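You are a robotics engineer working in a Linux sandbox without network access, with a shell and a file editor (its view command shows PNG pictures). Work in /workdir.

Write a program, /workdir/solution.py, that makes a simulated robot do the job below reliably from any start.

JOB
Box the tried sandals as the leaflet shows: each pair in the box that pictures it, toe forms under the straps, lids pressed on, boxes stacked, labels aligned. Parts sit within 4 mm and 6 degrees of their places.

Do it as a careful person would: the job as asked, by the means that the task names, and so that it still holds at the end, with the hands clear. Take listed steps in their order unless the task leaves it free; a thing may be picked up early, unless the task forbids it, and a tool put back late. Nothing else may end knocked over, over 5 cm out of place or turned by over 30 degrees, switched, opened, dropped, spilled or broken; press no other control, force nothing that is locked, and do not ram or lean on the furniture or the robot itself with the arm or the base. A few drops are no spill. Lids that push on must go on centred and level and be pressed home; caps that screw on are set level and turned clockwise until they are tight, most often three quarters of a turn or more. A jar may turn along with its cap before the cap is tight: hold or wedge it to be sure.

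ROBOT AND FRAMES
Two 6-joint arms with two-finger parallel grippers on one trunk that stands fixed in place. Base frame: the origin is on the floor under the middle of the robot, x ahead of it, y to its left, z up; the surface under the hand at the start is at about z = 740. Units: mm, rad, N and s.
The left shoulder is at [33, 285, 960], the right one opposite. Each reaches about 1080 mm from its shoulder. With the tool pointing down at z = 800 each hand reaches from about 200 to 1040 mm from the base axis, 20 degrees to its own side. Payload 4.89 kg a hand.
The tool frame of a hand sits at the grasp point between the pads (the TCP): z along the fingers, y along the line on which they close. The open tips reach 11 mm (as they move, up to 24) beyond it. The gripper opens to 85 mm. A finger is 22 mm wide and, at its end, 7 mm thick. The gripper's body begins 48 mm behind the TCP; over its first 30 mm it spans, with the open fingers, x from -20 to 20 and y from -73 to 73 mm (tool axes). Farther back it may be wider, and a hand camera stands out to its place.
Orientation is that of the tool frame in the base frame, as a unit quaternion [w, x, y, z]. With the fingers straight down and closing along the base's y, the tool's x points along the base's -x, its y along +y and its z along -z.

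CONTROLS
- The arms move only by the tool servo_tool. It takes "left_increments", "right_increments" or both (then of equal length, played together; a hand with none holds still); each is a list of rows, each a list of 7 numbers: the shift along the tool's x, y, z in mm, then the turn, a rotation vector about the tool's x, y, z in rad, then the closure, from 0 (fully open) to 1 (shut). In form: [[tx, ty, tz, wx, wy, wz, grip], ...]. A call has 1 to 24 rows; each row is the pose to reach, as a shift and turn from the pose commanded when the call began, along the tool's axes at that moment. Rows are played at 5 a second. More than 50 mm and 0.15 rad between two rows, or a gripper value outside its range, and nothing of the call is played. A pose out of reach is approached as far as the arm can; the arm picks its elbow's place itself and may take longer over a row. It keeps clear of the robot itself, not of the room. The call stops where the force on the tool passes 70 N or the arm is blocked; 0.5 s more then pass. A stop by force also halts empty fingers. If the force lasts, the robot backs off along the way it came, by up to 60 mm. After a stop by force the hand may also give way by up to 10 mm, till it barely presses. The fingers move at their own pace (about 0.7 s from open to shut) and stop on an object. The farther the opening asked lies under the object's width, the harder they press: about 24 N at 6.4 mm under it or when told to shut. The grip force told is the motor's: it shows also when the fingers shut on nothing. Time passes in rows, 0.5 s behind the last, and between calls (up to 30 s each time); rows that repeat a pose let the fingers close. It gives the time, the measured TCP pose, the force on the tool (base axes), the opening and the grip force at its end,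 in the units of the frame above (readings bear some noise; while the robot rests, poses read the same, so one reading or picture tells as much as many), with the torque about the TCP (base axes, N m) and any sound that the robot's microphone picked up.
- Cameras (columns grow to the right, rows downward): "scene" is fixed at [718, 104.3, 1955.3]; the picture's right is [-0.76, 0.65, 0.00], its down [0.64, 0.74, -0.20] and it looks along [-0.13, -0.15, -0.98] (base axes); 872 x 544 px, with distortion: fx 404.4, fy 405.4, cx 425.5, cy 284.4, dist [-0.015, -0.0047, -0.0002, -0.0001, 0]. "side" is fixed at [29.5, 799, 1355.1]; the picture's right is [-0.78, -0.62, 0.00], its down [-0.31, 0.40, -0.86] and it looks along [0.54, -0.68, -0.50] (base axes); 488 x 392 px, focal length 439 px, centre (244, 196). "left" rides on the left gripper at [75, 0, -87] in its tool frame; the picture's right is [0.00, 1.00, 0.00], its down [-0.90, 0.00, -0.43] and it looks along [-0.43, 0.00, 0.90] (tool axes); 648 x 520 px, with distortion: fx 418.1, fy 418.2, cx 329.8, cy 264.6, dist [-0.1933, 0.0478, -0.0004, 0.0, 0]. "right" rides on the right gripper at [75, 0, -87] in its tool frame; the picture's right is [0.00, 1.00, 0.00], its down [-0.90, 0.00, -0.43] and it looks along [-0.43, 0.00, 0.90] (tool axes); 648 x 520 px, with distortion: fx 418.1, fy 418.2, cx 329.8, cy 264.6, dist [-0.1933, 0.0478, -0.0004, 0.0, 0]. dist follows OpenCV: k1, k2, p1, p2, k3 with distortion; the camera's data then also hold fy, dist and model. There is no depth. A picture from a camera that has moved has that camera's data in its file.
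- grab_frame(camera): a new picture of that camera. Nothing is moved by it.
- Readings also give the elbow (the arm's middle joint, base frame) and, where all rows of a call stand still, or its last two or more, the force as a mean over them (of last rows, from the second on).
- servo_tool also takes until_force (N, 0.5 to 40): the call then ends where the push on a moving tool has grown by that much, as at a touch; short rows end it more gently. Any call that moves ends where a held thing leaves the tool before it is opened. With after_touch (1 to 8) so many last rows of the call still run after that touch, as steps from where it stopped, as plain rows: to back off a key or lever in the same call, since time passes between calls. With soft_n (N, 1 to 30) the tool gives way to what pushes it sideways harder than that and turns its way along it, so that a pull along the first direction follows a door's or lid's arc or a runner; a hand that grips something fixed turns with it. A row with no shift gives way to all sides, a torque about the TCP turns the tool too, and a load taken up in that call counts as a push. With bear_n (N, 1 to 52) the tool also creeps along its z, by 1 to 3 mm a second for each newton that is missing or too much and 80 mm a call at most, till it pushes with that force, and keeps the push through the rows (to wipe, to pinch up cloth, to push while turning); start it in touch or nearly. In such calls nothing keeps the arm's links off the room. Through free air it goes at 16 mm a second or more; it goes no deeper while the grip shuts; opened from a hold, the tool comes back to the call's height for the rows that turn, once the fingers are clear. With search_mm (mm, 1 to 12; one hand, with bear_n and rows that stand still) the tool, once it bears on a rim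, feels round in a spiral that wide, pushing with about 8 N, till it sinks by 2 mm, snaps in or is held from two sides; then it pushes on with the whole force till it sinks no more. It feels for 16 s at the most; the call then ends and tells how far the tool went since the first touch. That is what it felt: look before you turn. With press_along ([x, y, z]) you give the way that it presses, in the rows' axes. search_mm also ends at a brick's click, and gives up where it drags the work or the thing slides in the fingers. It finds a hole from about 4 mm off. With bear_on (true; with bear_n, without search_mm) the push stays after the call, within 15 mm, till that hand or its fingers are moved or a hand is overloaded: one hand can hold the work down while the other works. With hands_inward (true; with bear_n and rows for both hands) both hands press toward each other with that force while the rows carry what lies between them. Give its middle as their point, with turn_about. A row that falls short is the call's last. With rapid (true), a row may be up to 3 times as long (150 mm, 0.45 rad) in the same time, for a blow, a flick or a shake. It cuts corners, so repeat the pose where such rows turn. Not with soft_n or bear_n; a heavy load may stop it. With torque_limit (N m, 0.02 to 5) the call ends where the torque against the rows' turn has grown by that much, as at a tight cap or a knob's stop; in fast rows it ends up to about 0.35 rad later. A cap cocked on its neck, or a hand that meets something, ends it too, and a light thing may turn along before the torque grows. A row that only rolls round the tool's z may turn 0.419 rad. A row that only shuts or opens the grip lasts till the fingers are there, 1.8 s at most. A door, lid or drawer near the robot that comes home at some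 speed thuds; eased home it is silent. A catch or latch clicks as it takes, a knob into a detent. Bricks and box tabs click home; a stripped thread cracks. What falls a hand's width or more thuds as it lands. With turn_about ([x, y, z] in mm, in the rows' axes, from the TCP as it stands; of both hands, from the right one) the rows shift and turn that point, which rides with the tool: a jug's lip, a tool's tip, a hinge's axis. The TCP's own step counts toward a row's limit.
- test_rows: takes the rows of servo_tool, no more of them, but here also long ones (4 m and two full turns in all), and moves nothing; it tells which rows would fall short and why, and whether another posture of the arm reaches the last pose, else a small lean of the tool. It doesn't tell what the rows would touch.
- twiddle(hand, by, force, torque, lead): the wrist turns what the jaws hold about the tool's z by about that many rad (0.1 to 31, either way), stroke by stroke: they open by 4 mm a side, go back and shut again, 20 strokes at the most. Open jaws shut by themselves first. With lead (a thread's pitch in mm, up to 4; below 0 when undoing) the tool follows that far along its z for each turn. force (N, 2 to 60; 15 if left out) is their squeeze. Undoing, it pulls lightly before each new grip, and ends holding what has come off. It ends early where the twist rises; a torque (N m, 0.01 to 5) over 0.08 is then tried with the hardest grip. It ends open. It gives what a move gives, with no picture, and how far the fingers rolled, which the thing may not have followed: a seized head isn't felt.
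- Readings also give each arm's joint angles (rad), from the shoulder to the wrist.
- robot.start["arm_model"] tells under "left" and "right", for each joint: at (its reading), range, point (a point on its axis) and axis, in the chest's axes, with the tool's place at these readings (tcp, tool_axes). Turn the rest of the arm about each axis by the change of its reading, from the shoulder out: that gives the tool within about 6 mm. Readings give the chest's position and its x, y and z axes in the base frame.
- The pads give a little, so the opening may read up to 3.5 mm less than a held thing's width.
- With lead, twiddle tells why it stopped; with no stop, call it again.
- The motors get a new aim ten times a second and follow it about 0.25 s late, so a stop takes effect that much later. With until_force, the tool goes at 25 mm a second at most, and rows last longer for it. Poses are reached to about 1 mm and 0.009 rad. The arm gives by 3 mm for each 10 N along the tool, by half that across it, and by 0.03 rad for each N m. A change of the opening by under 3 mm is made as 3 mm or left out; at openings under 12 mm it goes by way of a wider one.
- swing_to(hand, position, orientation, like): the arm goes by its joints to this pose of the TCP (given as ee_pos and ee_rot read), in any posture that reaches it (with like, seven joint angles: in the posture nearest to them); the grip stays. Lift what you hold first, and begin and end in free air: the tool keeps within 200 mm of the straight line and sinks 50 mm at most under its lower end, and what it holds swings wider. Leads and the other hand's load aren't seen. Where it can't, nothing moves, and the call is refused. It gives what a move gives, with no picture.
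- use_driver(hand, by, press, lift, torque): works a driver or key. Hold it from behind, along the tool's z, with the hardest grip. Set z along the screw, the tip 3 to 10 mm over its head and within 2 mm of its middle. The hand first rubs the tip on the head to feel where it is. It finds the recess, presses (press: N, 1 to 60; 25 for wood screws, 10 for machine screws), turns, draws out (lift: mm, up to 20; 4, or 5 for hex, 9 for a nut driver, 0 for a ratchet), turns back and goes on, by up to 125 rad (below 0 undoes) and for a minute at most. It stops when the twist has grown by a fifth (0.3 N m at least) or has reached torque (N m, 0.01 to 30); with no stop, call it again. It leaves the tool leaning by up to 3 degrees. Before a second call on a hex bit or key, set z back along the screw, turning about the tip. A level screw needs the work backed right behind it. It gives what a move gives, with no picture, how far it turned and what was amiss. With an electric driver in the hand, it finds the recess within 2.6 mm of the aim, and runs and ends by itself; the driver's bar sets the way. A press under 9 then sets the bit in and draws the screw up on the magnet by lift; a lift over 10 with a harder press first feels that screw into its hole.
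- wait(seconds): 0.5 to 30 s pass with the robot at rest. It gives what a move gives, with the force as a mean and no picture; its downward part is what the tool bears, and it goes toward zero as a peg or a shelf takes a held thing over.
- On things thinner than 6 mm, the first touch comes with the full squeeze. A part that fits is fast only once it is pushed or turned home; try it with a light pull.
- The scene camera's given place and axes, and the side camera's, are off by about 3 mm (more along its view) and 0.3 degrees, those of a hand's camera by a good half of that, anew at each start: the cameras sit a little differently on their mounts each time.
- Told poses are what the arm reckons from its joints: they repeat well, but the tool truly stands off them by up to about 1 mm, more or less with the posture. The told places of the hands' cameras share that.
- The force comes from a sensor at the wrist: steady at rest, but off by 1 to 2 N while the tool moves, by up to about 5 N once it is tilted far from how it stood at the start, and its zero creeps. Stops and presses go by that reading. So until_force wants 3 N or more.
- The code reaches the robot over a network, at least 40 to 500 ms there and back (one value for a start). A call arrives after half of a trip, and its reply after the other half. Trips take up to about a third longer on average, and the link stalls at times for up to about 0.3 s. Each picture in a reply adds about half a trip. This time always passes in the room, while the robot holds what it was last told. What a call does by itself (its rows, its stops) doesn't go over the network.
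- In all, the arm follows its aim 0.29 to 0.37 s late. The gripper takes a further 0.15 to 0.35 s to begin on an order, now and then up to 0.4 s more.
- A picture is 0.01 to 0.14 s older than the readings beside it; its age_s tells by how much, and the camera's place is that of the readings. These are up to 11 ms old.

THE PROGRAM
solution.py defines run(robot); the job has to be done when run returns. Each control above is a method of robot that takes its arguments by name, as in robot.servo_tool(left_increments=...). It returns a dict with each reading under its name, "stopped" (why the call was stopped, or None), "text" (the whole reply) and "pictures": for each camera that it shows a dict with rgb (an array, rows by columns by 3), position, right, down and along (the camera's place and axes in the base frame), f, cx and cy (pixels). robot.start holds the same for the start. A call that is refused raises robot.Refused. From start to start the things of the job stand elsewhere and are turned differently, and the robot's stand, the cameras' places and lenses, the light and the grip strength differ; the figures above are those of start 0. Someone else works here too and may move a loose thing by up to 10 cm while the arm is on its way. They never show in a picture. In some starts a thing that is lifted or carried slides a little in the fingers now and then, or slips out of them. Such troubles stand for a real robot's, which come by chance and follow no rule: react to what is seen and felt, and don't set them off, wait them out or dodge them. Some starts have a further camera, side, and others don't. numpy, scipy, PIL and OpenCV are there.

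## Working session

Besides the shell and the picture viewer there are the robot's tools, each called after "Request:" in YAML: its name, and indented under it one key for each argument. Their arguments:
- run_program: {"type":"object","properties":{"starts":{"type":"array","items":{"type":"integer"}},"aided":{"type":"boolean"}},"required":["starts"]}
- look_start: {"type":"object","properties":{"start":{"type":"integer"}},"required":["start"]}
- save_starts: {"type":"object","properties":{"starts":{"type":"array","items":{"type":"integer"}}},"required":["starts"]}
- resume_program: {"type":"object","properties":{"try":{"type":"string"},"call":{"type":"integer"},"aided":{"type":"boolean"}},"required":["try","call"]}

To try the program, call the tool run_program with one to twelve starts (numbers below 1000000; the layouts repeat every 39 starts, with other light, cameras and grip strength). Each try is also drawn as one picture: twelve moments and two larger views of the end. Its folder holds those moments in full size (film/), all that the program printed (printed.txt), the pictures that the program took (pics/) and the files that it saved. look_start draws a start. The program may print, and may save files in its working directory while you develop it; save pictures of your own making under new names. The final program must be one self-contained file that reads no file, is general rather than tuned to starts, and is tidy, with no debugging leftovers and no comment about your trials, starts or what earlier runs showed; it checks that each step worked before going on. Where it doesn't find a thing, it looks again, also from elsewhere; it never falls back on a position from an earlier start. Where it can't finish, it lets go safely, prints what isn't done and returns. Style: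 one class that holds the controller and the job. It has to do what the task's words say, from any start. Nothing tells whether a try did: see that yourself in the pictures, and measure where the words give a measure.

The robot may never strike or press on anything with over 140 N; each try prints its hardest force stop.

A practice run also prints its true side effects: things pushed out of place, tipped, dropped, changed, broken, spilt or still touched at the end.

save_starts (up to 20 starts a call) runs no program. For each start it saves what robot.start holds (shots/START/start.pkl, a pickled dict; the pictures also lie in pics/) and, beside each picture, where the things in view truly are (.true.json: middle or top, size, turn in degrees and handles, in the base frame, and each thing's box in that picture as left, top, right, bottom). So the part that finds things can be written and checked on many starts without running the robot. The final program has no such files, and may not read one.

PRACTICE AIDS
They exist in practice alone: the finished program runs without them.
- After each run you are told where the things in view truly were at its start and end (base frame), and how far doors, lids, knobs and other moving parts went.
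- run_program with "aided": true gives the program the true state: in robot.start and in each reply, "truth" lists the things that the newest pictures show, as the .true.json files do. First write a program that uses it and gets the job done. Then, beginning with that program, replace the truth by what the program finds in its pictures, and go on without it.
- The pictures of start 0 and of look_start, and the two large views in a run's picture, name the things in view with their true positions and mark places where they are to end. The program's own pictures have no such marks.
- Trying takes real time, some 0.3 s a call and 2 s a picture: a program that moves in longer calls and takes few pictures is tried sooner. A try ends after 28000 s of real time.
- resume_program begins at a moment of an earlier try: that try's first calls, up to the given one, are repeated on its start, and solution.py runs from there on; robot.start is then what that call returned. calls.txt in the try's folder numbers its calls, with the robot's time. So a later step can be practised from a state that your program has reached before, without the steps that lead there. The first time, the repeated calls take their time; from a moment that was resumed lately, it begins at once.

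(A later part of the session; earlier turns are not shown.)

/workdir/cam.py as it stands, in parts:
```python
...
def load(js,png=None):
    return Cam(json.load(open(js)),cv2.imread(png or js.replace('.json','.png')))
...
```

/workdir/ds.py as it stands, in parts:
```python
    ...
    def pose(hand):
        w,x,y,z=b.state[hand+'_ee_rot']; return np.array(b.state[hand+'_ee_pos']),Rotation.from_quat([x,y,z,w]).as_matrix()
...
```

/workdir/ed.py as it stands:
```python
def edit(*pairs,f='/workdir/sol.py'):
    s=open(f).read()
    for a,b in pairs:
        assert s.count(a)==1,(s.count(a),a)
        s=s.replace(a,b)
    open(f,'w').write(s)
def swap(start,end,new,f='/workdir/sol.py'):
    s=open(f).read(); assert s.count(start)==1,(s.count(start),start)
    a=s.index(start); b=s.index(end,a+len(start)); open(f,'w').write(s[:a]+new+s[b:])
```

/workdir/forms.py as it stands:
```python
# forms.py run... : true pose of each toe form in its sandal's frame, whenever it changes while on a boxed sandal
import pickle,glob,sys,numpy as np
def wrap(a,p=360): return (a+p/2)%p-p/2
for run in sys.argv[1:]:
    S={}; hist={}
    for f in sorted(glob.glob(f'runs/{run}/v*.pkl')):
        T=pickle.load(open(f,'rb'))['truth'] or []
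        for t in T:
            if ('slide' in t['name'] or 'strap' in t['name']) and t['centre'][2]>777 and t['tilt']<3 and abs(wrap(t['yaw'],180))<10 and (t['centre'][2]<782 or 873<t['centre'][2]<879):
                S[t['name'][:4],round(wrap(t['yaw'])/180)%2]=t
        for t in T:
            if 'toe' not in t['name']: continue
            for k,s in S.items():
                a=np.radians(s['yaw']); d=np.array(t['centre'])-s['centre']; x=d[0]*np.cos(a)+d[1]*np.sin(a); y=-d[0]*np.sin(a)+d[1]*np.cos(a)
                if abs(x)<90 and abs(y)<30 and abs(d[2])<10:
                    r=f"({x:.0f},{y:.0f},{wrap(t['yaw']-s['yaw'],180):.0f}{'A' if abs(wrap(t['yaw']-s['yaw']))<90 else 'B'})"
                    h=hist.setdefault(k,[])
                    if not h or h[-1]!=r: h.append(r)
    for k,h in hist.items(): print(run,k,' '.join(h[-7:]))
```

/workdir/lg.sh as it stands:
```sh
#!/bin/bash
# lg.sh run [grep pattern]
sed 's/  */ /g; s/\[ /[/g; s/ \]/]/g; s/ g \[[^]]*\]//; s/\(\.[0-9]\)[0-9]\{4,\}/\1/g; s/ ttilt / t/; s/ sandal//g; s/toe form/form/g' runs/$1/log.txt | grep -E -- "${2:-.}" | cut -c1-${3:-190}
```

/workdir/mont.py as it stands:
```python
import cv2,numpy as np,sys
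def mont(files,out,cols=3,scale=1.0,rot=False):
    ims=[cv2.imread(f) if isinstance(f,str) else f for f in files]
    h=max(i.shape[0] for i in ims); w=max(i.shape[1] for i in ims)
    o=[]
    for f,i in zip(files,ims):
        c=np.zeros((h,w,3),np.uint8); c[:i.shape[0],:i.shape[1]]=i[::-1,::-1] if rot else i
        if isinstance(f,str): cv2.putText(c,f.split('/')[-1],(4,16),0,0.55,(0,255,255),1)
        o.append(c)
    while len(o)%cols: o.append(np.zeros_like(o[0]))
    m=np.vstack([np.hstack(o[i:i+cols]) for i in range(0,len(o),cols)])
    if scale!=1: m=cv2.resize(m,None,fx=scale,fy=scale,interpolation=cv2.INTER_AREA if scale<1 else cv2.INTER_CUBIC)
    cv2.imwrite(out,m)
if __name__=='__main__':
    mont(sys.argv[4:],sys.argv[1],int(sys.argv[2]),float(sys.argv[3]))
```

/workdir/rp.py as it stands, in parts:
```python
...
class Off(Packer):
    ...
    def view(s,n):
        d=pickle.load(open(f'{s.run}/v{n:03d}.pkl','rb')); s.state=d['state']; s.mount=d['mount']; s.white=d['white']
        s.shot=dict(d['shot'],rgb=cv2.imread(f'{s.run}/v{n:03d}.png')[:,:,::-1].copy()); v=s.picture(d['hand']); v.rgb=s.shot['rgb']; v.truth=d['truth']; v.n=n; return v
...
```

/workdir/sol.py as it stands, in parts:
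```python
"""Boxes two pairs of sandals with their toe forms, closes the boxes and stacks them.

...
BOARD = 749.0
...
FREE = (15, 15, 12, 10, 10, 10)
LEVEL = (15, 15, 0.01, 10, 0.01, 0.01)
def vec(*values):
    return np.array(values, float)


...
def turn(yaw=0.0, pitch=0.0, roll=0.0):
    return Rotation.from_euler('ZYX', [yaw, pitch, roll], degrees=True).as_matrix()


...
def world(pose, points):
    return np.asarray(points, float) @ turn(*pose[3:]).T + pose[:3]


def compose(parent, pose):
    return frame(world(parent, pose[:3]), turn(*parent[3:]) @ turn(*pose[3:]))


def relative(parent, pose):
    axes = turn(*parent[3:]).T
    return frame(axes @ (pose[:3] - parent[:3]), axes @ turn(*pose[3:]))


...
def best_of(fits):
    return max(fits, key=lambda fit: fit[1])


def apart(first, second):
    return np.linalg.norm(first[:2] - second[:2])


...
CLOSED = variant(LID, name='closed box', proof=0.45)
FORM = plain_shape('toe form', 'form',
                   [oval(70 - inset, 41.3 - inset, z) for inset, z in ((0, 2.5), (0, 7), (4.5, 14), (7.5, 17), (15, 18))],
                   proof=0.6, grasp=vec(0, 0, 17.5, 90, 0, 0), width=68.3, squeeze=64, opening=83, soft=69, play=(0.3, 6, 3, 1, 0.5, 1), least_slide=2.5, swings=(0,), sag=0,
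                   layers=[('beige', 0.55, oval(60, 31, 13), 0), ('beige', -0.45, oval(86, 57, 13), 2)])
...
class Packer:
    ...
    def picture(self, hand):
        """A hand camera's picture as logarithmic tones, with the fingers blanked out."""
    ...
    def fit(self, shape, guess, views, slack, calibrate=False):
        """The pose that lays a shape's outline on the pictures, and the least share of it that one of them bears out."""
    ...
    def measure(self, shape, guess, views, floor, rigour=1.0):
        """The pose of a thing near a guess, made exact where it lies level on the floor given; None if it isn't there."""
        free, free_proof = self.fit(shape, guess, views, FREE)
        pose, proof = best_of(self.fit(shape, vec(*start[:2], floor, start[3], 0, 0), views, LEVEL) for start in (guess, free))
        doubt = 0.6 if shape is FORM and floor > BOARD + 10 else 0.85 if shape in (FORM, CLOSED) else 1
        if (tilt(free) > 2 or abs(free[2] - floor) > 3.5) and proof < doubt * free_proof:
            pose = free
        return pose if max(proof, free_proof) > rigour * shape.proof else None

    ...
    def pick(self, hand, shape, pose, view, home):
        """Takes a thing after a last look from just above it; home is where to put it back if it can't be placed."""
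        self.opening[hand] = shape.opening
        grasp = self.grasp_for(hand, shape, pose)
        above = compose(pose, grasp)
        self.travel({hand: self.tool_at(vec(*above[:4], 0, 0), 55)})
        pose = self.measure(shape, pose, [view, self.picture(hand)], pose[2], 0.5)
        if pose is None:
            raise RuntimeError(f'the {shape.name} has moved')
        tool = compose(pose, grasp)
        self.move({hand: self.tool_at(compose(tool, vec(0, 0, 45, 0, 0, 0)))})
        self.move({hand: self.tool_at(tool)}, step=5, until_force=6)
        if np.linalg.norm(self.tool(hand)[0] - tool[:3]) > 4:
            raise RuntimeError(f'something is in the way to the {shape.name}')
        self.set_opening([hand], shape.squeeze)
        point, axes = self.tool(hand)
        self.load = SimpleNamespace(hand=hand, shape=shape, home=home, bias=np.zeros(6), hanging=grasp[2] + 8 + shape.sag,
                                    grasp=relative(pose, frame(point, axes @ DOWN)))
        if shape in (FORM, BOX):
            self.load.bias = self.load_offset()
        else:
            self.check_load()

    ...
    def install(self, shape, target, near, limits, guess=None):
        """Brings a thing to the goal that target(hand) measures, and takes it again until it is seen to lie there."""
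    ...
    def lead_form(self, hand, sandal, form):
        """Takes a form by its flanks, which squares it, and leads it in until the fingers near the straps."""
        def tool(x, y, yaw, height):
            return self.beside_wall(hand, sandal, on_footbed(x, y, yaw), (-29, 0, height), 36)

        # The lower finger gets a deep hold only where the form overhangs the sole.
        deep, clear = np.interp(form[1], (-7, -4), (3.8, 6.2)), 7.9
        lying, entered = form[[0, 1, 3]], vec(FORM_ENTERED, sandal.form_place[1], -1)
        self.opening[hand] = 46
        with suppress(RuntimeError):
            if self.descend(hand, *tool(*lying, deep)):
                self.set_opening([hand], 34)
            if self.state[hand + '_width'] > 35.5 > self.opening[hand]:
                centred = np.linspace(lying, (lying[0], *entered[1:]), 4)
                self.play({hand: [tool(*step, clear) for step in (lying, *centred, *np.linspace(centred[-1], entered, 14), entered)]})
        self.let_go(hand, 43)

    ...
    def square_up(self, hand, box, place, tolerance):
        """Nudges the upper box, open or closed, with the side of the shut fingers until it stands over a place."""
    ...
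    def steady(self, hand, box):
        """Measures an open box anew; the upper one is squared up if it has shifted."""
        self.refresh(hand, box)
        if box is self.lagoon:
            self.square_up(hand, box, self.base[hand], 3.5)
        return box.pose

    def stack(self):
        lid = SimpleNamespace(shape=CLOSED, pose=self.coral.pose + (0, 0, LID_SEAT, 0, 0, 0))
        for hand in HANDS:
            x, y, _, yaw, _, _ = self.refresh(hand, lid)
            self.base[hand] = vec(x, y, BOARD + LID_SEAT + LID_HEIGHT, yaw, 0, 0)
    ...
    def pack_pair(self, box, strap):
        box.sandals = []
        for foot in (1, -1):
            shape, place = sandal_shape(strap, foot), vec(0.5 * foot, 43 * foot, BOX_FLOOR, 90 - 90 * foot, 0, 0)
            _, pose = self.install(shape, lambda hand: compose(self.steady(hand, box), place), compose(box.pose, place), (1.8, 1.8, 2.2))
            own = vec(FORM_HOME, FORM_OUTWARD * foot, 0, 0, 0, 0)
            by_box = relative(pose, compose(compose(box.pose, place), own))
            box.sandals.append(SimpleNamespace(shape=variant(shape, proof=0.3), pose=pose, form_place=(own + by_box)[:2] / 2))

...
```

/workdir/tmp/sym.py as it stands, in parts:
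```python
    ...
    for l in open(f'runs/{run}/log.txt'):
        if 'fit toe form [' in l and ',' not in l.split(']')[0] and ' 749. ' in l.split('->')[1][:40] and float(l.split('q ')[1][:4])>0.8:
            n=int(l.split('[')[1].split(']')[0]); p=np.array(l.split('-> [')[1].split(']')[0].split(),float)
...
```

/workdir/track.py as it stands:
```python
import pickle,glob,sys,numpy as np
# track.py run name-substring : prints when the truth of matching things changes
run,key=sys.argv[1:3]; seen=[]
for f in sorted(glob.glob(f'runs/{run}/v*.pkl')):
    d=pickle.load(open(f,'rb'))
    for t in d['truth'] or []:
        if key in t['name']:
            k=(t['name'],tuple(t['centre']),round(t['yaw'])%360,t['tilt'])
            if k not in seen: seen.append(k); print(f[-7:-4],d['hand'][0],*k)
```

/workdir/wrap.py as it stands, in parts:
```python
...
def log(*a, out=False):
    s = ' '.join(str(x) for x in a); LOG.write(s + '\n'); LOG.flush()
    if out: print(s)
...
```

```bash
cd /workdir; cat > acc.py <<'EOF'
# acc.py run... : last true pose of each part, error in the frame of its parent and of the coral box
import pickle,glob,sys,numpy as np
def wrap(a,p=360): return (a+p/2)%p-p/2
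def rel(t,b,o=90):
    a=np.radians(b['yaw']+o); d=np.array(t['centre'],float)-b['centre']; return np.array([d[0]*np.cos(a)+d[1]*np.sin(a),-d[0]*np.sin(a)+d[1]*np.cos(a),d[2]])
for run in sys.argv[1:]:
    last={}; B=None
    for f in sorted(glob.glob(f'runs/{run}/v*.pkl')):
        T=pickle.load(open(f,'rb'))['truth'] or []
        for t in T:
            if t['name']=='coral sandal box': B=t
        for t in T:
            if B is None: continue
            p=rel(t,B); n=t['name']; lv='U' if p[2]>60 else 'L'
            if abs(p[0])>60 or abs(p[1])>60: continue
            if 'lagoon' in n: last['box']=t
            elif 'lid' in n: last['lid'+('U' if p[2]>100 else 'L')]=t
            elif 'toe' in n: last['f'+lv+'+-'[int(p[1]<0)]]=t
            elif 'sandal' in n and 'box' not in n: last['s'+lv+'+-'[int(p[1]<0)]]=t
    out=[]
    for k in sorted(last):
        t=last[k]; ideal={'s+':(0,43),'s-':(0,-43),'f+':(24,44.5),'f-':(-24,-41.3)}.get(k[0]+k[-1],(0,0))
        e=rel(t,B)[:2]-ideal; s=f"{k}({e[0]:.0f},{e[1]:.0f},{wrap(t['yaw']-B['yaw'],90):.0f})"+'!'*int(np.hypot(*e)>3.3)
        if 'U' in k and 'box' in last: e=rel(t,last['box'])[:2]-ideal; s+=f"/{np.hypot(*e):.1f}"
        out.append(s)
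    print(run,B['centre'][:2],B['yaw'],' '.join(out))
EOF
python acc.py 063_start{33,9,14,38,25,5}; python forms.py 063_start{33,9,14,38,25,5}; for s in 14 38 5; do grep -n -B7 "EXC" runs/063_start$s/log.txt | grep -E "set_down c|pick w|stop" | cut -c1-220; done
```

```text
063_start33 [440.0, 103.0] -90.0 box(0,0,1) fL+(0,2,0) fL-(1,-2,0) fU+(0,2,-5)/2.2 fU-(1,-1,2)/0.4 lidL(0,0,0) lidU(0,0,0)/0.0 sU+(0,1,-1)/1.3 sU-(1,0,1)/0.2
063_start9 [541.0, 52.0] -90.0 box(1,0,-1) fL+(-1,2,-1) fL-(-1,-2,-1) fU+(2,0,-1)/1.0 fU-(2,-1,0)/2.1 lidL(0,0,0) lidU(1,0,0)/0.0 sU+(2,1,-2)/1.0 sU-(1,0,-1)/0.8
063_start14 [491.0, 53.0] -90.0 box(0,-2,0) fL+(1,2,-2) fL-(0,-1,0) fU+(0,0,2)/2.5 fU-(1,-4,0)!/2.0 lidL(0,0,0) lidU(0,-2,0)/0.0 sU+(0,-2,0)/0.0 sU-(0,-1,0)/1.0
063_start38 [591.0, 153.0] -90.0 box(0,-1,0) fL+(0,-0,0) fL-(1,-1,-1) fU+(1,-2,0)/1.1 fU-(0,-3,-3)/1.7 lidL(0,0,0) lidU(0,-1,0)/0.0 sU+(2,-1,0)/2.0 sU-(0,-1,-1)/0.0
063_start25 [391.0, 3.0] -90.0 box(0,0,0) fL+(-2,2,1) fL-(0,-1,0) fU+(-1,0,-1)/1.1 fU-(0,-2,1)/1.7 lidL(0,0,0) lidU(0,0,0)/0.0 sU+(0,1,0)/1.0 sU-(-1,1,0)/1.4
063_start5 [491.0, 3.0] -90.0 box(1,0,0) fL+(-2,2,2) fL-(-1,-2,-2) fU+(2,-0,-2)/1.1 fU-(2,-3,1)!/2.9 lidL(0,0,0) lidU(1,0,0)/0.0 sU+(2,-1,-1)/1.4 sU-(1,0,0)/0.0
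063_start33 ('cora', 0) (-58,-9,0A) (-57,-6,-1A) (13,2,-1A) (24,3,0A) (24,4,0A)
063_start33 ('cora', 1) (-58,-7,0B) (14,0,-1B) (23,0,0B) (23,1,0B) (23,0,0B)
063_start33 ('teal', 0) (-59,-9,-1A) (13,3,-3A) (23,3,-4A) (24,3,-4A) (23,3,-4A) (24,3,-4A)
063_start33 ('teal', 1) (-60,-7,-4B) (-59,-8,-4B) (15,-2,2B) (23,-1,1B) (24,-1,1B)
063_start9 ('cora', 0) (-60,-10,1A) (-59,-9,0A) (14,3,-1A) (24,4,-1A) (25,4,-1A)
063_start9 ('cora', 1) (-58,-6,0A) (-58,-9,0A) (14,0,0A) (24,0,0A) (23,0,0A) (24,0,0A)
063_start9 ('teal', 0) (-58,-9,-2B) (-56,-8,-2B) (13,0,-1B) (25,1,0B) (24,1,0B) (25,0,0B) (24,2,1B)
063_start9 ('teal', 1) (-59,-10,0B) (-58,-7,-1B) (15,-1,2B) (23,-1,1B) (23,0,1B) (23,-1,1B)
063_start14 ('cora', 0) (-57,-11,1A) (-57,-9,0A) (14,2,-1A) (26,3,-2A) (25,3,-2A) (26,3,-2A)
063_start14 ('cora', 1) (-59,-8,0A) (13,-2,0A) (24,-2,1A) (23,-1,1A) (24,-1,1A) (23,-2,1A) (24,-2,1A)
063_start14 ('teal', 0) (-58,-10,0A) (-58,-9,0A) (11,3,0A) (25,4,2A) (25,3,2A) (25,4,2A) (24,4,2A)
063_start14 ('teal', 1) (-59,-8,0A) (-59,-6,0A) (13,1,-1A) (22,1,0A) (23,0,0A) (23,1,0A)
063_start38 ('cora', 0) (-57,-9,0A) (-58,-7,0A) (14,2,-1A) (24,2,0A) (24,2,-1A) (24,3,-1A) (25,3,-1A)
063_start38 ('cora', 1) (-57,-9,0A) (-58,-9,0A) (13,-2,-1A) (22,-2,0A) (23,-2,0A)
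063_start38 ('teal', 0) (-58,-8,0B) (-58,-9,0B) (15,0,-1B) (24,1,0B) (24,0,0B) (23,0,0B) (23,1,0B)
063_start38 ('teal', 1) (-58,-6,0A) (-59,-6,0A) (13,0,-3A) (24,0,-2A)
063_start25 ('cora', 0) (-59,-9,0B) (13,2,1B) (23,2,1B) (23,3,1B) (23,2,1B) (24,2,1B) (24,2,0B)
063_start25 ('cora', 1) (-59,-8,-1B) (-58,-8,-1B) (14,-2,1B) (23,-1,1B)
063_start25 ('teal', 0) (-59,-8,0B) (15,2,-1B) (23,2,0B) (22,1,0B) (23,1,-1B)
063_start25 ('teal', 1) (-58,-9,0B) (-58,-10,0B) (14,-0,2B) (23,-0,2B) (23,1,1B) (23,-0,1B) (23,1,1B)
063_start5 ('cora', 0) (-58,-9,-1B) (-58,-7,-1B) (14,4,0B) (23,4,1B)
063_start5 ('cora', 1) (-59,-6,0B) (-59,-8,1B) (14,-1,-2B) (24,0,-1B) (24,1,-1B) (24,0,-1B)
063_start5 ('teal', 0) (-58,-9,0A) (-58,-7,0A) (13,2,-2A) (24,2,-1A) (24,2,0A) (24,1,0A) (24,2,-1A)
063_start5 ('teal', 1) (-58,-10,3B) (-59,-7,2B) (14,1,1B) (23,1,1B) (24,1,2B) (23,1,2B) (23,1,1B)
163-       < pick w 68.4 [-1.2  0.   3.4] grasp [-0.1 -0.6 18.9 90.2  0.1  0.2]
164-       > set_down c100 t226 ([431.1  87.  768.3   0.4  -0.   -0. ])
165-          !stop 101 stopped in row 10 (left hand): the held thing left the tool; the commanded pose is now the measured one ('l', [548.3, 221.3, 889.6], [-0.3, 0.3, -0.1], 63.5)
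166:   EXC in set_down c101 v39: stopped in row 10 (left hand): the held thing left the tool; the commanded pose is now the measured one
490-    < pick w 39.7 [-0.6 -0.3  1.1] grasp [30.7 -2.4 50.9 90.8  2.1  0.2]
491-    > set_down c288 t698 ([490.9   7.7 851.  179.7   0.   -0. ])
492-       !stop 289 stopped in row 14 (right hand): the held thing left the tool; the commanded pose is now the measured one ('r', [508.3, -268.0, 1054.2], [-0.1, 0.0, -0.4], 29.9)
493:   EXC in set_down c289 v90: stopped in row 14 (right hand): the held thing left the tool; the commanded pose is now the measured one
645-       < pick w 68.4 [-5.7 -1.8 11.2] grasp [ 0.8  0.6 22.2 90.  -0.6 -0.9]
646-       > set_down c367 t871 ([550.2  16.5 866.3 179.7   0.    0. ])
647-          !stop 368 stopped in row 8 (right hand): the held thing left the tool; the commanded pose is now the measured one ('r', [798.2, -498.8, 969.6], [-1.0, -0.1, -1.0], 63.5)
648:   EXC in set_down c368 v113: stopped in row 8 (right hand): the held thing left the tool; the commanded pose is now the measured one
530-       < pick w 67.3 [0.5 0.5 1.4] grasp [ -0.1  -0.5  18.2 -90.2   0.   -0. ]
531-       > set_down c315 t798 ([533.1 184.8 866.3  -0.3   0.    0. ])
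532-          !stop 316 stopped in row 5 (right hand): the held thing left the tool; the commanded pose is now the measured one ('r', [759.6, -355.2, 888.9], [1.1, 1.7, 0.0], 64.1)
533:   EXC in set_down c316 v96: stopped in row 5 (right hand): the held thing left the tool; the commanded pose is now the measured one
474-    < pick w 40.0 [-1.5  0.2  1.1] grasp [30.4 -4.2 51.3 91.3  1.9  0.1]
475-    > set_down c281 t694 ([ 490.7  -40.2  851.  -179.8   -0.    -0. ])
476-       !stop 282 stopped in row 7 (right hand): the held thing left the tool; the commanded pose is now the measured one ('r', [519.7, -380.5, 970.3], [-1.0, -0.2, 0.1], 30.4)
477:   EXC in set_down c282 v89: stopped in row 7 (right hand): the held thing left the tool; the commanded pose is now the measured one
```

```bash
cd /workdir; for s in 14 9 5 38; do echo == $s; python track.py 063_start$s "sandal box" | tail -6; ./lg.sh 063_start$s "^ *< find \((left|right), \[[0-9. -]* (8[14][0-9])" 110 | awk '{print $3,$4,$5,$6,$7}' | head -14 | tr '\n' '|'; echo; done
```

```text
== 14
076 r lagoon sandal box (492.0, 52.0, 1014.0) 270 1
077 r lagoon sandal box (491.0, 51.0, 903.0) 270 0
078 r lagoon sandal box (491.0, 51.0, 895.0) 270 0
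108 r lagoon sandal box (492.0, 51.0, 895.0) 270 0
134 l lagoon sandal box (492.0, 52.0, 895.0) 270 0
135 l lagoon sandal box (493.0, 51.0, 895.0) 270 0
(left, [490.6 52.7 819. 0.1|(right, [491.2 52. 819. 0.|(right, [491.9 50.9 847. -0.3|(left, [491.4 51.3 847. -0.2|(left, [491.2 51.1 847. -0.3|(right, [491.6 50.7 847. -0.3|(right, [491.7 50.9 847. -0.3|(right, [492. 50.8 847. -0.3|(left, [491.4 51.4 847. -0.2|
== 9
067 l coral sandal box (541.0, 52.0, 797.0) 270 0
073 r lagoon sandal box (540.0, 51.0, 1014.0) 270 1
074 r lagoon sandal box (541.0, 52.0, 903.0) 270 0
075 r lagoon sandal box (542.0, 51.0, 895.0) 270 0
124 l lagoon sandal box (541.0, 51.0, 895.0) 270 0
127 l lagoon sandal box (542.0, 52.0, 895.0) 269 0
(left, [539.7 52.8 819. -0.2|(right, [541.8 51.2 819. -0.2|(right, [542.7 50.1 847. -0.3|(left, [541.2 51.5 847. -0.2|(left, [541.1 51.5 847. -0.2|(right, [542.8 50.1 847. -0.3|(right, [543.1 50.2 847. -0.2|(left, [541.2 51.5 847. -0.2|
== 5
069 l coral sandal box (491.0, 3.0, 797.0) 270 0
075 r lagoon sandal box (492.0, 2.0, 1013.0) 270 1
076 r lagoon sandal box (491.0, 3.0, 903.0) 270 0
077 r lagoon sandal box (491.0, 2.0, 895.0) 270 0
128 l lagoon sandal box (492.0, 2.0, 895.0) 270 0
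130 l lagoon sandal box (492.0, 3.0, 895.0) 270 0
(left, [490.1 2.6 819. 0.2|(right, [490.9 3.2 819. 0.2|(right, [491.2 2.9 847. 0.1|(left, [490.3 1.9 847. 0.2|(left, [490.5 2.1 847. 0.2|(right, [491.1 2.8 847. 0.2|(right, [491.1 3. 847. 0.2|(right, [491.2 3.1 847. 0.2|(left, [490.4 2.4 847. 0.2|
== 38
071 r lagoon sandal box (591.0, 150.0, 895.0) 270 0
073 r lagoon sandal box (591.0, 148.0, 895.0) 270 0
075 r lagoon sandal box (591.0, 151.0, 903.0) 270 0
076 r lagoon sandal box (590.0, 151.0, 895.0) 270 0
124 l coral sandal box (591.0, 153.0, 797.0) 270 0
126 l lagoon sandal box (591.0, 152.0, 895.0) 270 0
(left, [590.1 152.4 819. 0.1|(right, [590.8 150.2 819. 0.1|(right, [591.8 148. 847. -0.2|(right, [591. 149.8 847. -0.1|(left, [590.5 151.5 847. -0.1|(left, [590.4 151.1 847. -0.|(right, [590.9 149.4 847. -0.1|(right, [591. 149.7 847. -0.1|(left, [590.6 150.9 847. -0.1|
```

```bash
cd /workdir; cat > tmp/berr.py <<'EOF'
import re,glob,numpy as np
def arr(l): return np.array(re.findall(r'\[([-0-9., e]*)\]',l)[-1].split(),float)
for run in sorted(glob.glob('runs/0[46][0-9]_*')):
    try: L=open(run+'/log.txt').read().splitlines()
    except: continue
    i=next((k for k,l in enumerate(L) if l.strip().startswith('> stack')),None)
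    if i is None: continue
    base={}; out=[]; placed=False
    for l in L[i:]:
        if '< find' in l:
            h=l.split('(')[1].split(',')[0]; p=arr(l)
            if len(base)<2: base[h]=p
            elif placed: out.append(h[0]+str(np.round((p-base[h])[[0,1,3]],1).tolist())); placed=False
        if '> set_down' in l: placed=True
        if '< install' in l: break
    print(run[5:],*out)
EOF
python tmp/berr.py
```

```text
042_start11 r[0.9, 0.0, 0.0]
042_start17 r[-0.3, -0.7, 0.4]
042_start27 r[0.1, -1.3, 0.0]
042_start32 r[0.3, -1.6, 0.0] r[-0.8, -0.7, 0.0]
042_start38 r[0.7, -1.6, -0.3] r[-0.3, -1.2, 0.1]
048_start14 r[-0.5, -0.7, 0.0]
048_start2 r[1.1, -1.0, -0.3]
048_start20 r[-0.7, -2.8, 0.1] r[0.4, 0.0, -0.1]
048_start27 r[0.8, -1.8, -0.3] r[-0.7, -0.2, 0.1]
048_start33 r[-0.2, 1.1, 0.2]
048_start9 r[1.4, 0.3, -0.4]
063_start14 r[0.7, -1.1, -0.3]
063_start25 r[0.3, -0.9, -0.2]
063_start33 r[-0.4, 1.2, 0.0]
063_start38 r[1.0, -2.2, -0.3] r[0.2, -0.4, -0.2]
063_start5 r[0.3, -0.3, -0.1]
063_start9 r[0.9, -1.1, -0.1]
```

```bash
cd /workdir; sed -i "s/elif 'lid' in n:/elif 'box lid' in n:/" acc.py; python - <<'EOF'
from ed import *
edit(("sandal.form_place[1], -1)","sandal.form_place[1] - 1.3, 0)"),
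('''        if box is self.lagoon:
            self.square_up(hand, box, self.base[hand], 3.5)
        return box.pose
''','''        if box is self.lagoon:
            self.square_up(hand, box, self.base[hand], 3.5)
        return self.datum(hand, box)

    def datum(self, hand, box):
        """The frame in which a box is packed; for the upper box it lies midway between its own and that of the box below."""
        return compose(box.pose, relative(box.pose, self.base[hand]) / 2) if box is self.lagoon else box.pose
'''),
("            _, pose = self.install(shape, lambda","            hand, pose = self.install(shape, lambda"),
("compose(compose(box.pose, place), own))","compose(compose(self.datum(hand, box), place), own))"))
EOF
python acc.py 063_start{33,9,14,38,25,5} 048_start{2,14,20,27,33,9} | sed 's/ f[LU][^ ]*//g'; ./lg.sh 063_start14 | sed -n 625,650p
```

```text
063_start33 [440.0, 103.0] -90.0 box(0,0,1) lidL(0,0,0) lidU(0,0,0)/0.0 sL+(0,0,0) sL-(0,0,0) sU+(0,1,-1)/1.3 sU-(1,0,1)/0.2
063_start9 [541.0, 52.0] -90.0 box(1,0,-1) lidL(0,0,0) lidU(1,0,0)/0.0 sL+(-2,0,0) sL-(-1,0,-1) sU+(2,1,-2)/1.0 sU-(1,0,-1)/0.8
063_start14 [491.0, 53.0] -90.0 box(0,-2,0) lidL(0,0,0) lidU(0,-2,0)/0.0 sL+(-1,0,0) sL-(0,-1,-1) sU+(0,-2,0)/0.0 sU-(0,-1,0)/1.0
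063_start38 [591.0, 153.0] -90.0 box(0,-1,0) lidL(0,0,0) lidU(0,-1,0)/0.0 sL+(-1,-2,1) sL-(0,-1,-1) sU+(2,-1,0)/2.0 sU-(0,-1,-1)/0.0
063_start25 [391.0, 3.0] -90.0 box(0,0,0) lidL(0,0,0) lidU(0,0,0)/0.0 sL+(-2,1,1) sL-(-1,0,-1) sU+(0,1,0)/1.0 sU-(-1,1,0)/1.4
063_start5 [491.0, 3.0] -90.0 box(1,0,0) lidL(0,0,0) lidU(1,0,0)/0.0 sL+(0,-1,1) sL-(-1,0,-1) sU+(2,-1,-1)/1.4 sU-(1,0,0)/0.0
048_start2 [441.0, 53.0] -90.0 box(-1,0,0) lidL(0,0,0) lidU(-1,0,0)/0.0 sL+(0,-1,1) sL-(0,0,0) sU+(-1,1,1)/1.0 sU-(0,0,1)/1.0
048_start14 [491.0, 53.0] -90.0 box(0,1,0) lidL(0,0,0) lidU(0,1,0)/0.0 sL+(0,0,1) sL-(0,0,0) sU+(1,2,0)/1.4 sU-(0,2,0)/1.0
048_start20 [440.0, 102.0] -90.0 box(1,-1,0) lidL(0,0,0) lidU(1,-1,1)/0.0 sL+(-1,0,1) sL-(-1,0,0) sU+(0,0,1)/1.4 sU-(2,-1,0)/1.0
048_start27 [541.0, 152.0] -90.0 box(1,0,0) lidL(0,0,0) lidU(1,0,0)/0.0 sL+(-1,0,1) sL-(-1,0,0) sU+(0,1,0)/1.4 sU-(1,1,0)/1.0
048_start33 [441.0, 103.0] -90.0 box(0,1,0) lidL(0,0,0) lidU(0,1,0)/0.0 sL+(-2,0,1) sL-(0,1,0) sU+(-1,2,0)/1.4 sU-(-1,1,0)/1.0
048_start9 [541.0, 52.0] -90.0 box(-1,-1,-1) lidL(0,0,0) lidU(-1,-1,0)/0.0 sL+(-1,1,0) sL-(-1,1,0) sU+(-2,0,0)/2.0 sU-(-1,-1,-1)/0.8
 > install c357 t847 (form, [550.2 16.5 866.3 179.7 0. 0.], (7, 2.5, 5))
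 > find c357 t847 (form, None, [550.2 16.5 866.3 179.7 0. 0.], None)
 fit form [110] -> [802.5 -494.6 742.8 169.6 2. -2.2] q 0.94 ERR [0.2 -2.9 -6.2] 0.6 t0
 fit form [110] -> [803. -493.5 749. 170. -0. -0.] q 0.76 ERR [1. -1.5 -0.] 1.0 t0
 fit form [110] -> [803. -493.5 749. 169.9 -0. -0.] q 0.78 ERR [1. -1.5 -0.] 0.9 t0
 < find (right, [802.5 -494.6 742.8 169.6 2. -2.2], v110)
 > find c359 t853 (teal right, [491.6 8.1 851. 179.7 0. 0.], [491.6 8.1 851. 179.7 0. 0.], right, 130)
 !short 360 right [491.9 -11.9 1014.] [491.2 -12.1 1011.] [-0.6 -0.6 -0.8]
 fit teal right [111] -> [491.2 7.9 851.1 179.8 0.7 1.3] q 0.70 ERR [-0.1 -0.5 -0.4] -0.2 t0
 fit teal right [111] -> [491.6 8.1 851. 179.7 0. 0.] q 0.70 ERR [0.6 -0.9 -0.5] -0.3 t0
 fit teal right [111] -> [491.6 8.1 851. 179.7 0. 0.] q 0.70 ERR [0.6 -0.9 -0.5] -0.3 t0
 < find (right, [491.6 8.1 851. 179.7 0. 0.], v111)
 > pick c361 t858 (right, form, [802.5 -494.6 742.8 169.6 2. -2.2], v110, [802.5 -494.6 742.8 169.6 2. -2.2])
 fit form [110, 112] -> [802.9 -492.7 747.7 171.5 4. -16.] q 0.60 ERR [-0.1 -3.1 -1.7] 2.5 t0
 fit form [110, 112] -> [801.1 -496.3 742.8 167.9 -0. -0.] q 0.22 ERR [-0.9 -4.3 -6.2] -1.1 t0
 fit form [110, 112] -> [801.1 -496.3 742.8 168. -0. -0.] q 0.22 ERR [-0.9 -4.3 -6.2] -1.0 t0
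 !short 366 right [801.6 -497.8 764.9] [799.6 -499. 768.8] [-5.7 -1.8 11.2]
 > load_offset c366 t871 ()
 fit form [113] -> [802.9 -490.8 750.3 170.2 3.8 -15.7] q 0.57 ERR [-0.1 -1.1 0.9] 2.2 t0
 < load_offset [0. -0. 0. -0. 0. 0.]
 < pick w 68.4 [-5.7 -1.8 11.2] grasp [0.8 0.6 22.2 90. -0.6 -0.9]
 > set_down c367 t871 ([550.2 16.5 866.3 179.7 0. 0.])
 !stop 368 stopped in row 8 (right hand): the held thing left the tool; the commanded pose is now the measured one ('r', [798.2, -498.8, 969.6], [-1.0, -0.1, -1.0], 63.5)
 EXC in set_down c368 v113: stopped in row 8 (right hand): the held thing left the tool; the commanded pose is now the measured one
 > recover c368 t874 ()
 > put_back c368 t874 ()
```

```bash
cd /workdir; cat > tmp/fpick.py <<'EOF'
from rp import *
import glob,re,pickle
from multiprocessing import Pool
def arr(l): return [np.array(x.replace(',',' ').split(),float) for x in re.findall(r'\[([-0-9., e]*)\]',l)]
jobs=[]
for run in sorted(glob.glob('runs/04[28]_*')+glob.glob('runs/056_*')+glob.glob('runs/063_*')):
    L=open(run+'/log.txt').read().splitlines()
    for i,l in enumerate(L):
        if '> pick' in l and 'toe form' in l and 'fit toe form' in L[i+1]+L[i+2]:
            f=L[i+1] if 'fit toe' in L[i+1] else L[i+2]; a=arr(f); jobs.append((run,[int(x) for x in a[0]],a[1]))
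def work(j):
    run,ns,g=j; o=Off(run); V=[o.view(n) for n in ns]
    if not V[-1].truth: return None
    t=min([t for t in V[-1].truth if 'toe' in t['name']],key=lambda t:apart(vec(*t['centre']),g))
    err=lambda p:np.append(turn(g[3]).T@(world(p,(0,0,9))-t['centre']),[wrap(p[3]-t['yaw'],180),p[4],p[5]])
    cur=o.measure(FORM,g,V,g[2],0.5)
    alt,q=o.fit(FORM,vec(*g[:4],0,0),V,(15,15,12,10,10,0.01))
    alt2,q2=o.fit(FORM,vec(*g[:4],0,0),V,(15,15,12,10,0.01,0.01))
    return run[5:],ns,t['centre'][2],t['tilt'],None if cur is None else err(cur),err(alt),q,err(alt2),q2
R=[r for r in Pool(4).map(work,jobs) if r]; pickle.dump(R,open('tmp/fpick.pkl','wb')); print(len(R))
for k,name in((4,'cur'),(5,'alt'),(7,'alt2')):
    for lab,sel in(('level',lambda r:r[3]<3),('tilted',lambda r:r[3]>=3)):
        E=np.array([r[k] for r in R if r[k] is not None and sel(r)]); print(name,lab,len(E),'mean',E.mean(0),'sd',E.std(0),'max',np.abs(E).max(0))
for r in R:
    if r[3]>=3 or r[4] is None or np.abs(r[4][:3]).max()>2.5 or abs(r[4][5])>5: print(r[0],r[1],r[2],r[3],r[4],r[5],round(r[6],2))
EOF
nproc; time python - < tmp/fpick.py
```

```text
2
97
cur level 85 mean [-0.1  0.2 -0.2 -0.   0.1 -1.4] sd [0.7 1.1 0.5 0.7 0.6 3.7] max [ 1.9  3.1  1.8  2.3  3.9 16.5]
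cur tilted 11 mean [-0.2 -0.2 -0.8 -0.3  3.6  2.1] sd [0.8 1.1 0.8 1.1 8.3 6.7] max [ 1.7  2.2  2.5  2.2 13.3 13.9]
alt level 86 mean [-0.4  0.9 -0.8  0.3  0.2 -0. ] sd [2.8 6.7 0.9 2.5 1.  0. ] max [25.2 61.1  4.9 22.6  3.   0. ]
alt tilted 11 mean [-0.2 -0.2 -1.3 -0.1  3.4  0. ] sd [0.9 1.1 1.2 1.5 8.1 0. ] max [ 1.8  2.2  3.1  3.2 13.1  0. ]
alt2 level 86 mean [-0.4  0.9 -0.8  0.2  0.  -0. ] sd [2.8 6.7 0.9 2.5 0.  0. ] max [25.2 61.1  4.9 22.6  0.   0. ]
alt2 tilted 11 mean [-0.7 -0.1 -1.7 -2.8  0.   0. ] sd [1.8 1.3 0.9 3.7 0.  0. ] max [3.8 2.3 3.2 5.9 0.  0. ]
042_start11 [48, 50] 757.0 16 [-0.4  0.  -0.5  1.3  9.1 10.6] [-0.6 -0.  -1.7  3.2  6.4  0. ] 0.56
042_start11 [109, 111] 758.0 0 [-0.9  2.  -1.   0.6 -0.1 -5.6] [-0.8  1.9 -1.3  0.2 -0.1 -0. ] 0.89
042_start27 [106, 108] 757.0 13 [ 0.3  1.3 -1.1 -1.1  9.6  0.1] [ 0.3  1.3 -1.1 -1.1  9.5  0. ] 0.87
042_start32 [108, 110] 755.0 14 [ 0.6 -2.2 -2.5 -0.8 -4.   6.3] [ 0.8 -2.2 -3.1 -1.4 -3.3  0. ] 0.83
042_start32 [120, 122] 756.0 12 [ -0.6  -1.1  -0.1  -1.5 -10.   -3.2] [ -0.8  -1.    0.2  -0.5 -11.9  -0. ] 0.94
048_start14 [36, 38] 758.0 0 [-0.3  1.3 -0.8 -0.8 -0.9 -8.2] [-0.4  1.1 -1.1 -0.7 -0.9 -0. ] 0.81
048_start14 [117, 119] 758.0 0 [ -0.9   2.7  -1.5   1.9   3.4 -16.5] [-1.2  2.  -2.8 -0.6 -0.5 -0. ] 0.62
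048_start2 [96, 98] 758.0 0 [ 0.2  2.2 -0.9 -1.7 -1.1 -5.9] [ 0.4  2.3 -1.5 -1.3 -0.2 -0. ] 0.8
048_start27 [109, 111] 757.0 13 [ 0.6  1.2 -0.5 -0.9 10.2  0.2] [ 0.6  1.2 -0.5 -0.9 10.2  0. ] 0.89
048_start33 [101, 103] 749.0 0 None [-25.2  61.1   4.9  22.6  -0.   -0. ] 0.01
048_start33 [117, 119] 756.0 12 [-1.1 -0.2 -1.  -0.2 10.5  0.6] [-1.1 -0.2 -1.  -0.1 10.6  0. ] 0.9
056_start14 [36, 38] 758.0 0 [-0.3  1.5 -1.  -0.3 -0.5 -7.4] [-0.4  1.3 -1.4 -0.5 -0.7 -0. ] 0.8
056_start14 [105, 107] 758.0 0 [ -1.2   2.7  -1.6  -0.2   0.5 -16.4] [-1.   1.8 -2.5  1.2  2.  -0. ] 0.67
056_start9 [90, 92] 758.0 0 [ 1.1  2.  -0.6  0.3  0.9 -7. ] [ 1.1  2.  -1.   0.1  0.9 -0. ] 0.88
063_start14 [36, 38] 758.0 0 [ 0.1  1.5 -0.6 -0.5 -0.3 -8.2] [ 0.   1.3 -1.  -0.5 -0.5 -0. ] 0.77
063_start14 [110, 112] 758.0 0 [ -0.5   3.1  -1.7   2.3   3.9 -16. ] [-0.7  2.  -2.3  1.   1.8 -0. ] 0.67
063_start25 [46, 48] 756.0 15 [  0.2   0.2  -1.2   0.6  -4.6 -12.4] [ 0.4  0.2 -2.7  1.2 -3.8 -0. ] 0.56
063_start33 [90, 92] 757.0 14 [-1.7  0.9  0.8  1.5 13.3  3.3] [-1.8  1.1  0.7  1.4 13.1  0. ] 0.92
063_start33 [100, 102] 756.0 12 [-1.2 -0.3 -0.5  0.5 12.2 -1.4] [-1.2 -0.3 -0.7  0.2 11.8 -0. ] 0.9
063_start5 [46, 48] 754.0 17 [ 0.5  0.2 -1.  -0.5  0.  13.9] [ 0.7  0.2 -2.9 -0.6  0.5 -0. ] 0.53
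063_start5 [99, 101] 758.0 0 [ -0.6   2.6  -0.7  -0.5  -0.5 -10.7] [-0.5  2.3 -1.2 -0.4  0.1 -0. ] 0.75
063_start5 [109, 111] 756.0 12 [ 0.6 -2.  -1.2 -2.2 -6.5  4.7] [ 0.8 -2.  -1.6 -2.8 -5.4  0. ] 0.89
063_start9 [92, 94] 758.0 0 [ 1.2  2.1 -0.4  0.4  1.4 -8.7] [ 1.2  1.9 -1.   0.2  1.4 -0. ] 0.7
real	0m12.640s
user	0m23.816s
sys	0m0.496s
```

```bash
cd /workdir; cat > tmp/fpick2.py <<'EOF'
exec(open('tmp/fpick.py').read().split('def work')[0])
def work(j):
    run,ns,g=j; o=Off(run); V=[o.view(n) for n in ns]
    if not V[-1].truth or g[2]>760: return None
    t=min([t for t in V[-1].truth if 'toe' in t['name']],key=lambda t:apart(vec(*t['centre']),g))
    err=lambda p:np.append(turn(g[3]).T@(world(p,(0,0,9))-t['centre']),[wrap(p[3]-t['yaw'],180),p[4],p[5]])
    free,qf=o.fit(FORM,g,V,FREE)
    lev,ql=best_of(o.fit(FORM,vec(*s[:2],BOARD,s[3],0,0),V,LEVEL) for s in (g,free))
    return run[5:],ns,t['centre'][2],t['tilt'],err(free),qf,err(lev),ql,g[2]
R=[r for r in Pool(2).map(work,jobs) if r]
for r in sorted(R,key=lambda r:r[7]/max(r[5],.01))[:28]: print(r[0],r[1],r[2],r[3],r[4],f'{r[5]:.2f} {r[7]:.2f} ratio {r[7]/max(r[5],.01):.2f}',r[6][:4],r[8])
EOF
python - < tmp/fpick2.py
```

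```text
048_start33 [105, 107] 749.0 0 [-1.1  0.1 -0.5  0.5  0.8 -2.4] 1.00 0.36 ratio 0.36 [-2.9 -2.9  9.  -0.6] 738.2
048_start14 [117, 119] 758.0 0 [ -0.9   2.7  -1.5   1.9   3.4 -16.5] 0.82 0.36 ratio 0.44 [-1.4  1.3 -0.  -3.9] 743.3
042_start32 [108, 110] 755.0 14 [ 0.6 -2.2 -2.5 -0.8 -4.   6.3] 0.84 0.40 ratio 0.48 [ 0.2 -0.8  3.  -0.6] 749.0
063_start5 [46, 48] 754.0 17 [ 0.5  0.2 -1.  -0.5  0.  13.9] 0.91 0.44 ratio 0.49 [ 0.4  1.3  4.  -0.4] 749.0
042_start11 [48, 50] 757.0 16 [-0.4  0.  -0.5  1.3  9.1 10.6] 0.88 0.46 ratio 0.52 [-1.   0.5  1.   3.3] 749.0
063_start25 [46, 48] 756.0 15 [  0.2   0.2  -1.2   0.6  -4.6 -12.4] 0.91 0.51 ratio 0.56 [ 0.4 -0.5  2.   1.8] 749.0
063_start5 [109, 111] 756.0 12 [ 0.6 -2.  -1.2 -2.2 -6.5  4.7] 0.88 0.54 ratio 0.61 [ 0.7 -1.   2.  -3.6] 749.0
063_start33 [100, 102] 756.0 12 [-1.2 -0.3 -0.5  0.5 12.2 -1.4] 0.90 0.57 ratio 0.64 [-1.9 -1.   2.  -3.9] 746.2
042_start32 [120, 122] 756.0 12 [ -0.6  -1.1  -0.1  -1.5 -10.   -3.2] 0.90 0.58 ratio 0.65 [ 0.5 -0.5  2.  -5.5] 749.0
048_start33 [49, 51] 758.0 0 [ 0.5 -0.3 -0.9 -0.2 -0.2 -3.9] 0.97 0.65 ratio 0.67 [ 0.5 -0.  -0.  -0.2] 749.0
048_start33 [117, 119] 756.0 12 [-1.1 -0.2 -1.  -0.2 10.5  0.6] 0.90 0.61 ratio 0.67 [-1.6 -1.2  2.  -3.7] 749.0
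048_start14 [36, 38] 758.0 0 [-0.3  1.3 -0.8 -0.8 -0.9 -8.2] 0.97 0.66 ratio 0.69 [-0.3  0.8 -0.  -0.8] 749.0
048_start14 [105, 107] 758.0 0 [ 0.8  1.9 -1.8 -0.5 -0.2 -1.1] 0.94 0.66 ratio 0.70 [ 0.8  1.1 -0.  -0.9] 749.0
063_start33 [90, 92] 757.0 14 [-1.7  0.9  0.8  1.5 13.3  3.3] 0.94 0.66 ratio 0.71 [-3.8  1.1  1.  -4.5] 749.0
063_start14 [36, 38] 758.0 0 [ 0.1  1.5 -0.6 -0.5 -0.3 -8.2] 0.97 0.71 ratio 0.73 [ 0.   0.9 -0.  -0.5] 749.0
048_start2 [96, 98] 758.0 0 [ 0.2  2.2 -0.9 -1.7 -1.1 -5.9] 0.74 0.54 ratio 0.73 [ 0.3  1.6 -0.  -1. ] 749.0
063_start9 [92, 94] 758.0 0 [ 1.2  2.1 -0.4  0.4  1.4 -8.7] 0.94 0.69 ratio 0.74 [ 1.   1.3 -0.  -0.6] 749.0
042_start27 [106, 108] 757.0 13 [ 0.3  1.3 -1.1 -1.1  9.6  0.1] 0.87 0.64 ratio 0.74 [-0.5  0.7  1.  -4.2] 749.0
048_start27 [109, 111] 757.0 13 [ 0.6  1.2 -0.5 -0.9 10.2  0.2] 0.89 0.66 ratio 0.74 [-0.6  0.7  1.  -4.8] 749.0
042_start11 [109, 111] 758.0 0 [-0.9  2.  -1.   0.6 -0.1 -5.6] 0.88 0.66 ratio 0.75 [-0.9  1.2 -0.  -0. ] 749.0
056_start14 [105, 107] 758.0 0 [ -1.2   2.7  -1.6  -0.2   0.5 -16.4] 0.70 0.54 ratio 0.77 [-1.5  0.3 -0.   0.9] 743.4
063_start5 [99, 101] 758.0 0 [ -0.6   2.6  -0.7  -0.5  -0.5 -10.7] 0.90 0.71 ratio 0.79 [-0.5  1.7 -0.  -0.3] 749.0
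048_start20 [99, 101] 758.0 0 [-0.5 -2.4 -2.  -1.3  0.3 -0.8] 0.91 0.72 ratio 0.79 [-0.4 -1.4 -0.  -1.4] 749.0
056_start14 [36, 38] 758.0 0 [-0.3  1.5 -1.  -0.3 -0.5 -7.4] 0.96 0.77 ratio 0.80 [-0.4  0.9 -0.  -0.7] 749.0
042_start17 [102, 104] 758.0 0 [-0.2 -2.3 -1.7 -0.6  1.1 -0.9] 0.82 0.66 ratio 0.80 [-0.6 -1.4 -0.  -0.3] 742.2
063_start14 [100, 102] 758.0 0 [ 0.7  1.6 -1.5 -0.9 -1.4 -0.2] 0.99 0.80 ratio 0.81 [ 1.   0.8 -0.  -0.1] 749.0
056_start14 [46, 48] 758.0 0 [-0.2  0.9 -1.3  1.3  0.8  0.2] 0.95 0.78 ratio 0.82 [-0.3  0.5 -0.   1.2] 749.0
063_start38 [93, 95] 758.0 0 [-1.5 -2.3 -1.4  0.5 -1.6 -1. ] 0.90 0.74 ratio 0.82 [-1.3 -1.6 -0.  -0.4] 749.0
```

```bash
cd /workdir; python - <<'EOF'
from ed import *
edit(("[view, self.picture(hand)], pose[2], 0.5)","[view, self.picture(hand)], max(pose[2], BOARD), 0.5)"),
("else 0.85 if shape in (FORM, CLOSED)","else 0.8 if shape in (FORM, CLOSED)"))
EOF
cat sol.py wrap.py > solution.py; python -c "import solution"; cp sol.py tmp/sol_064.py; du -sh runs; df -h . | tail -1
```

```text
5.6G	runs
/dev/vda        252G  7.4G   74G  10% /
```

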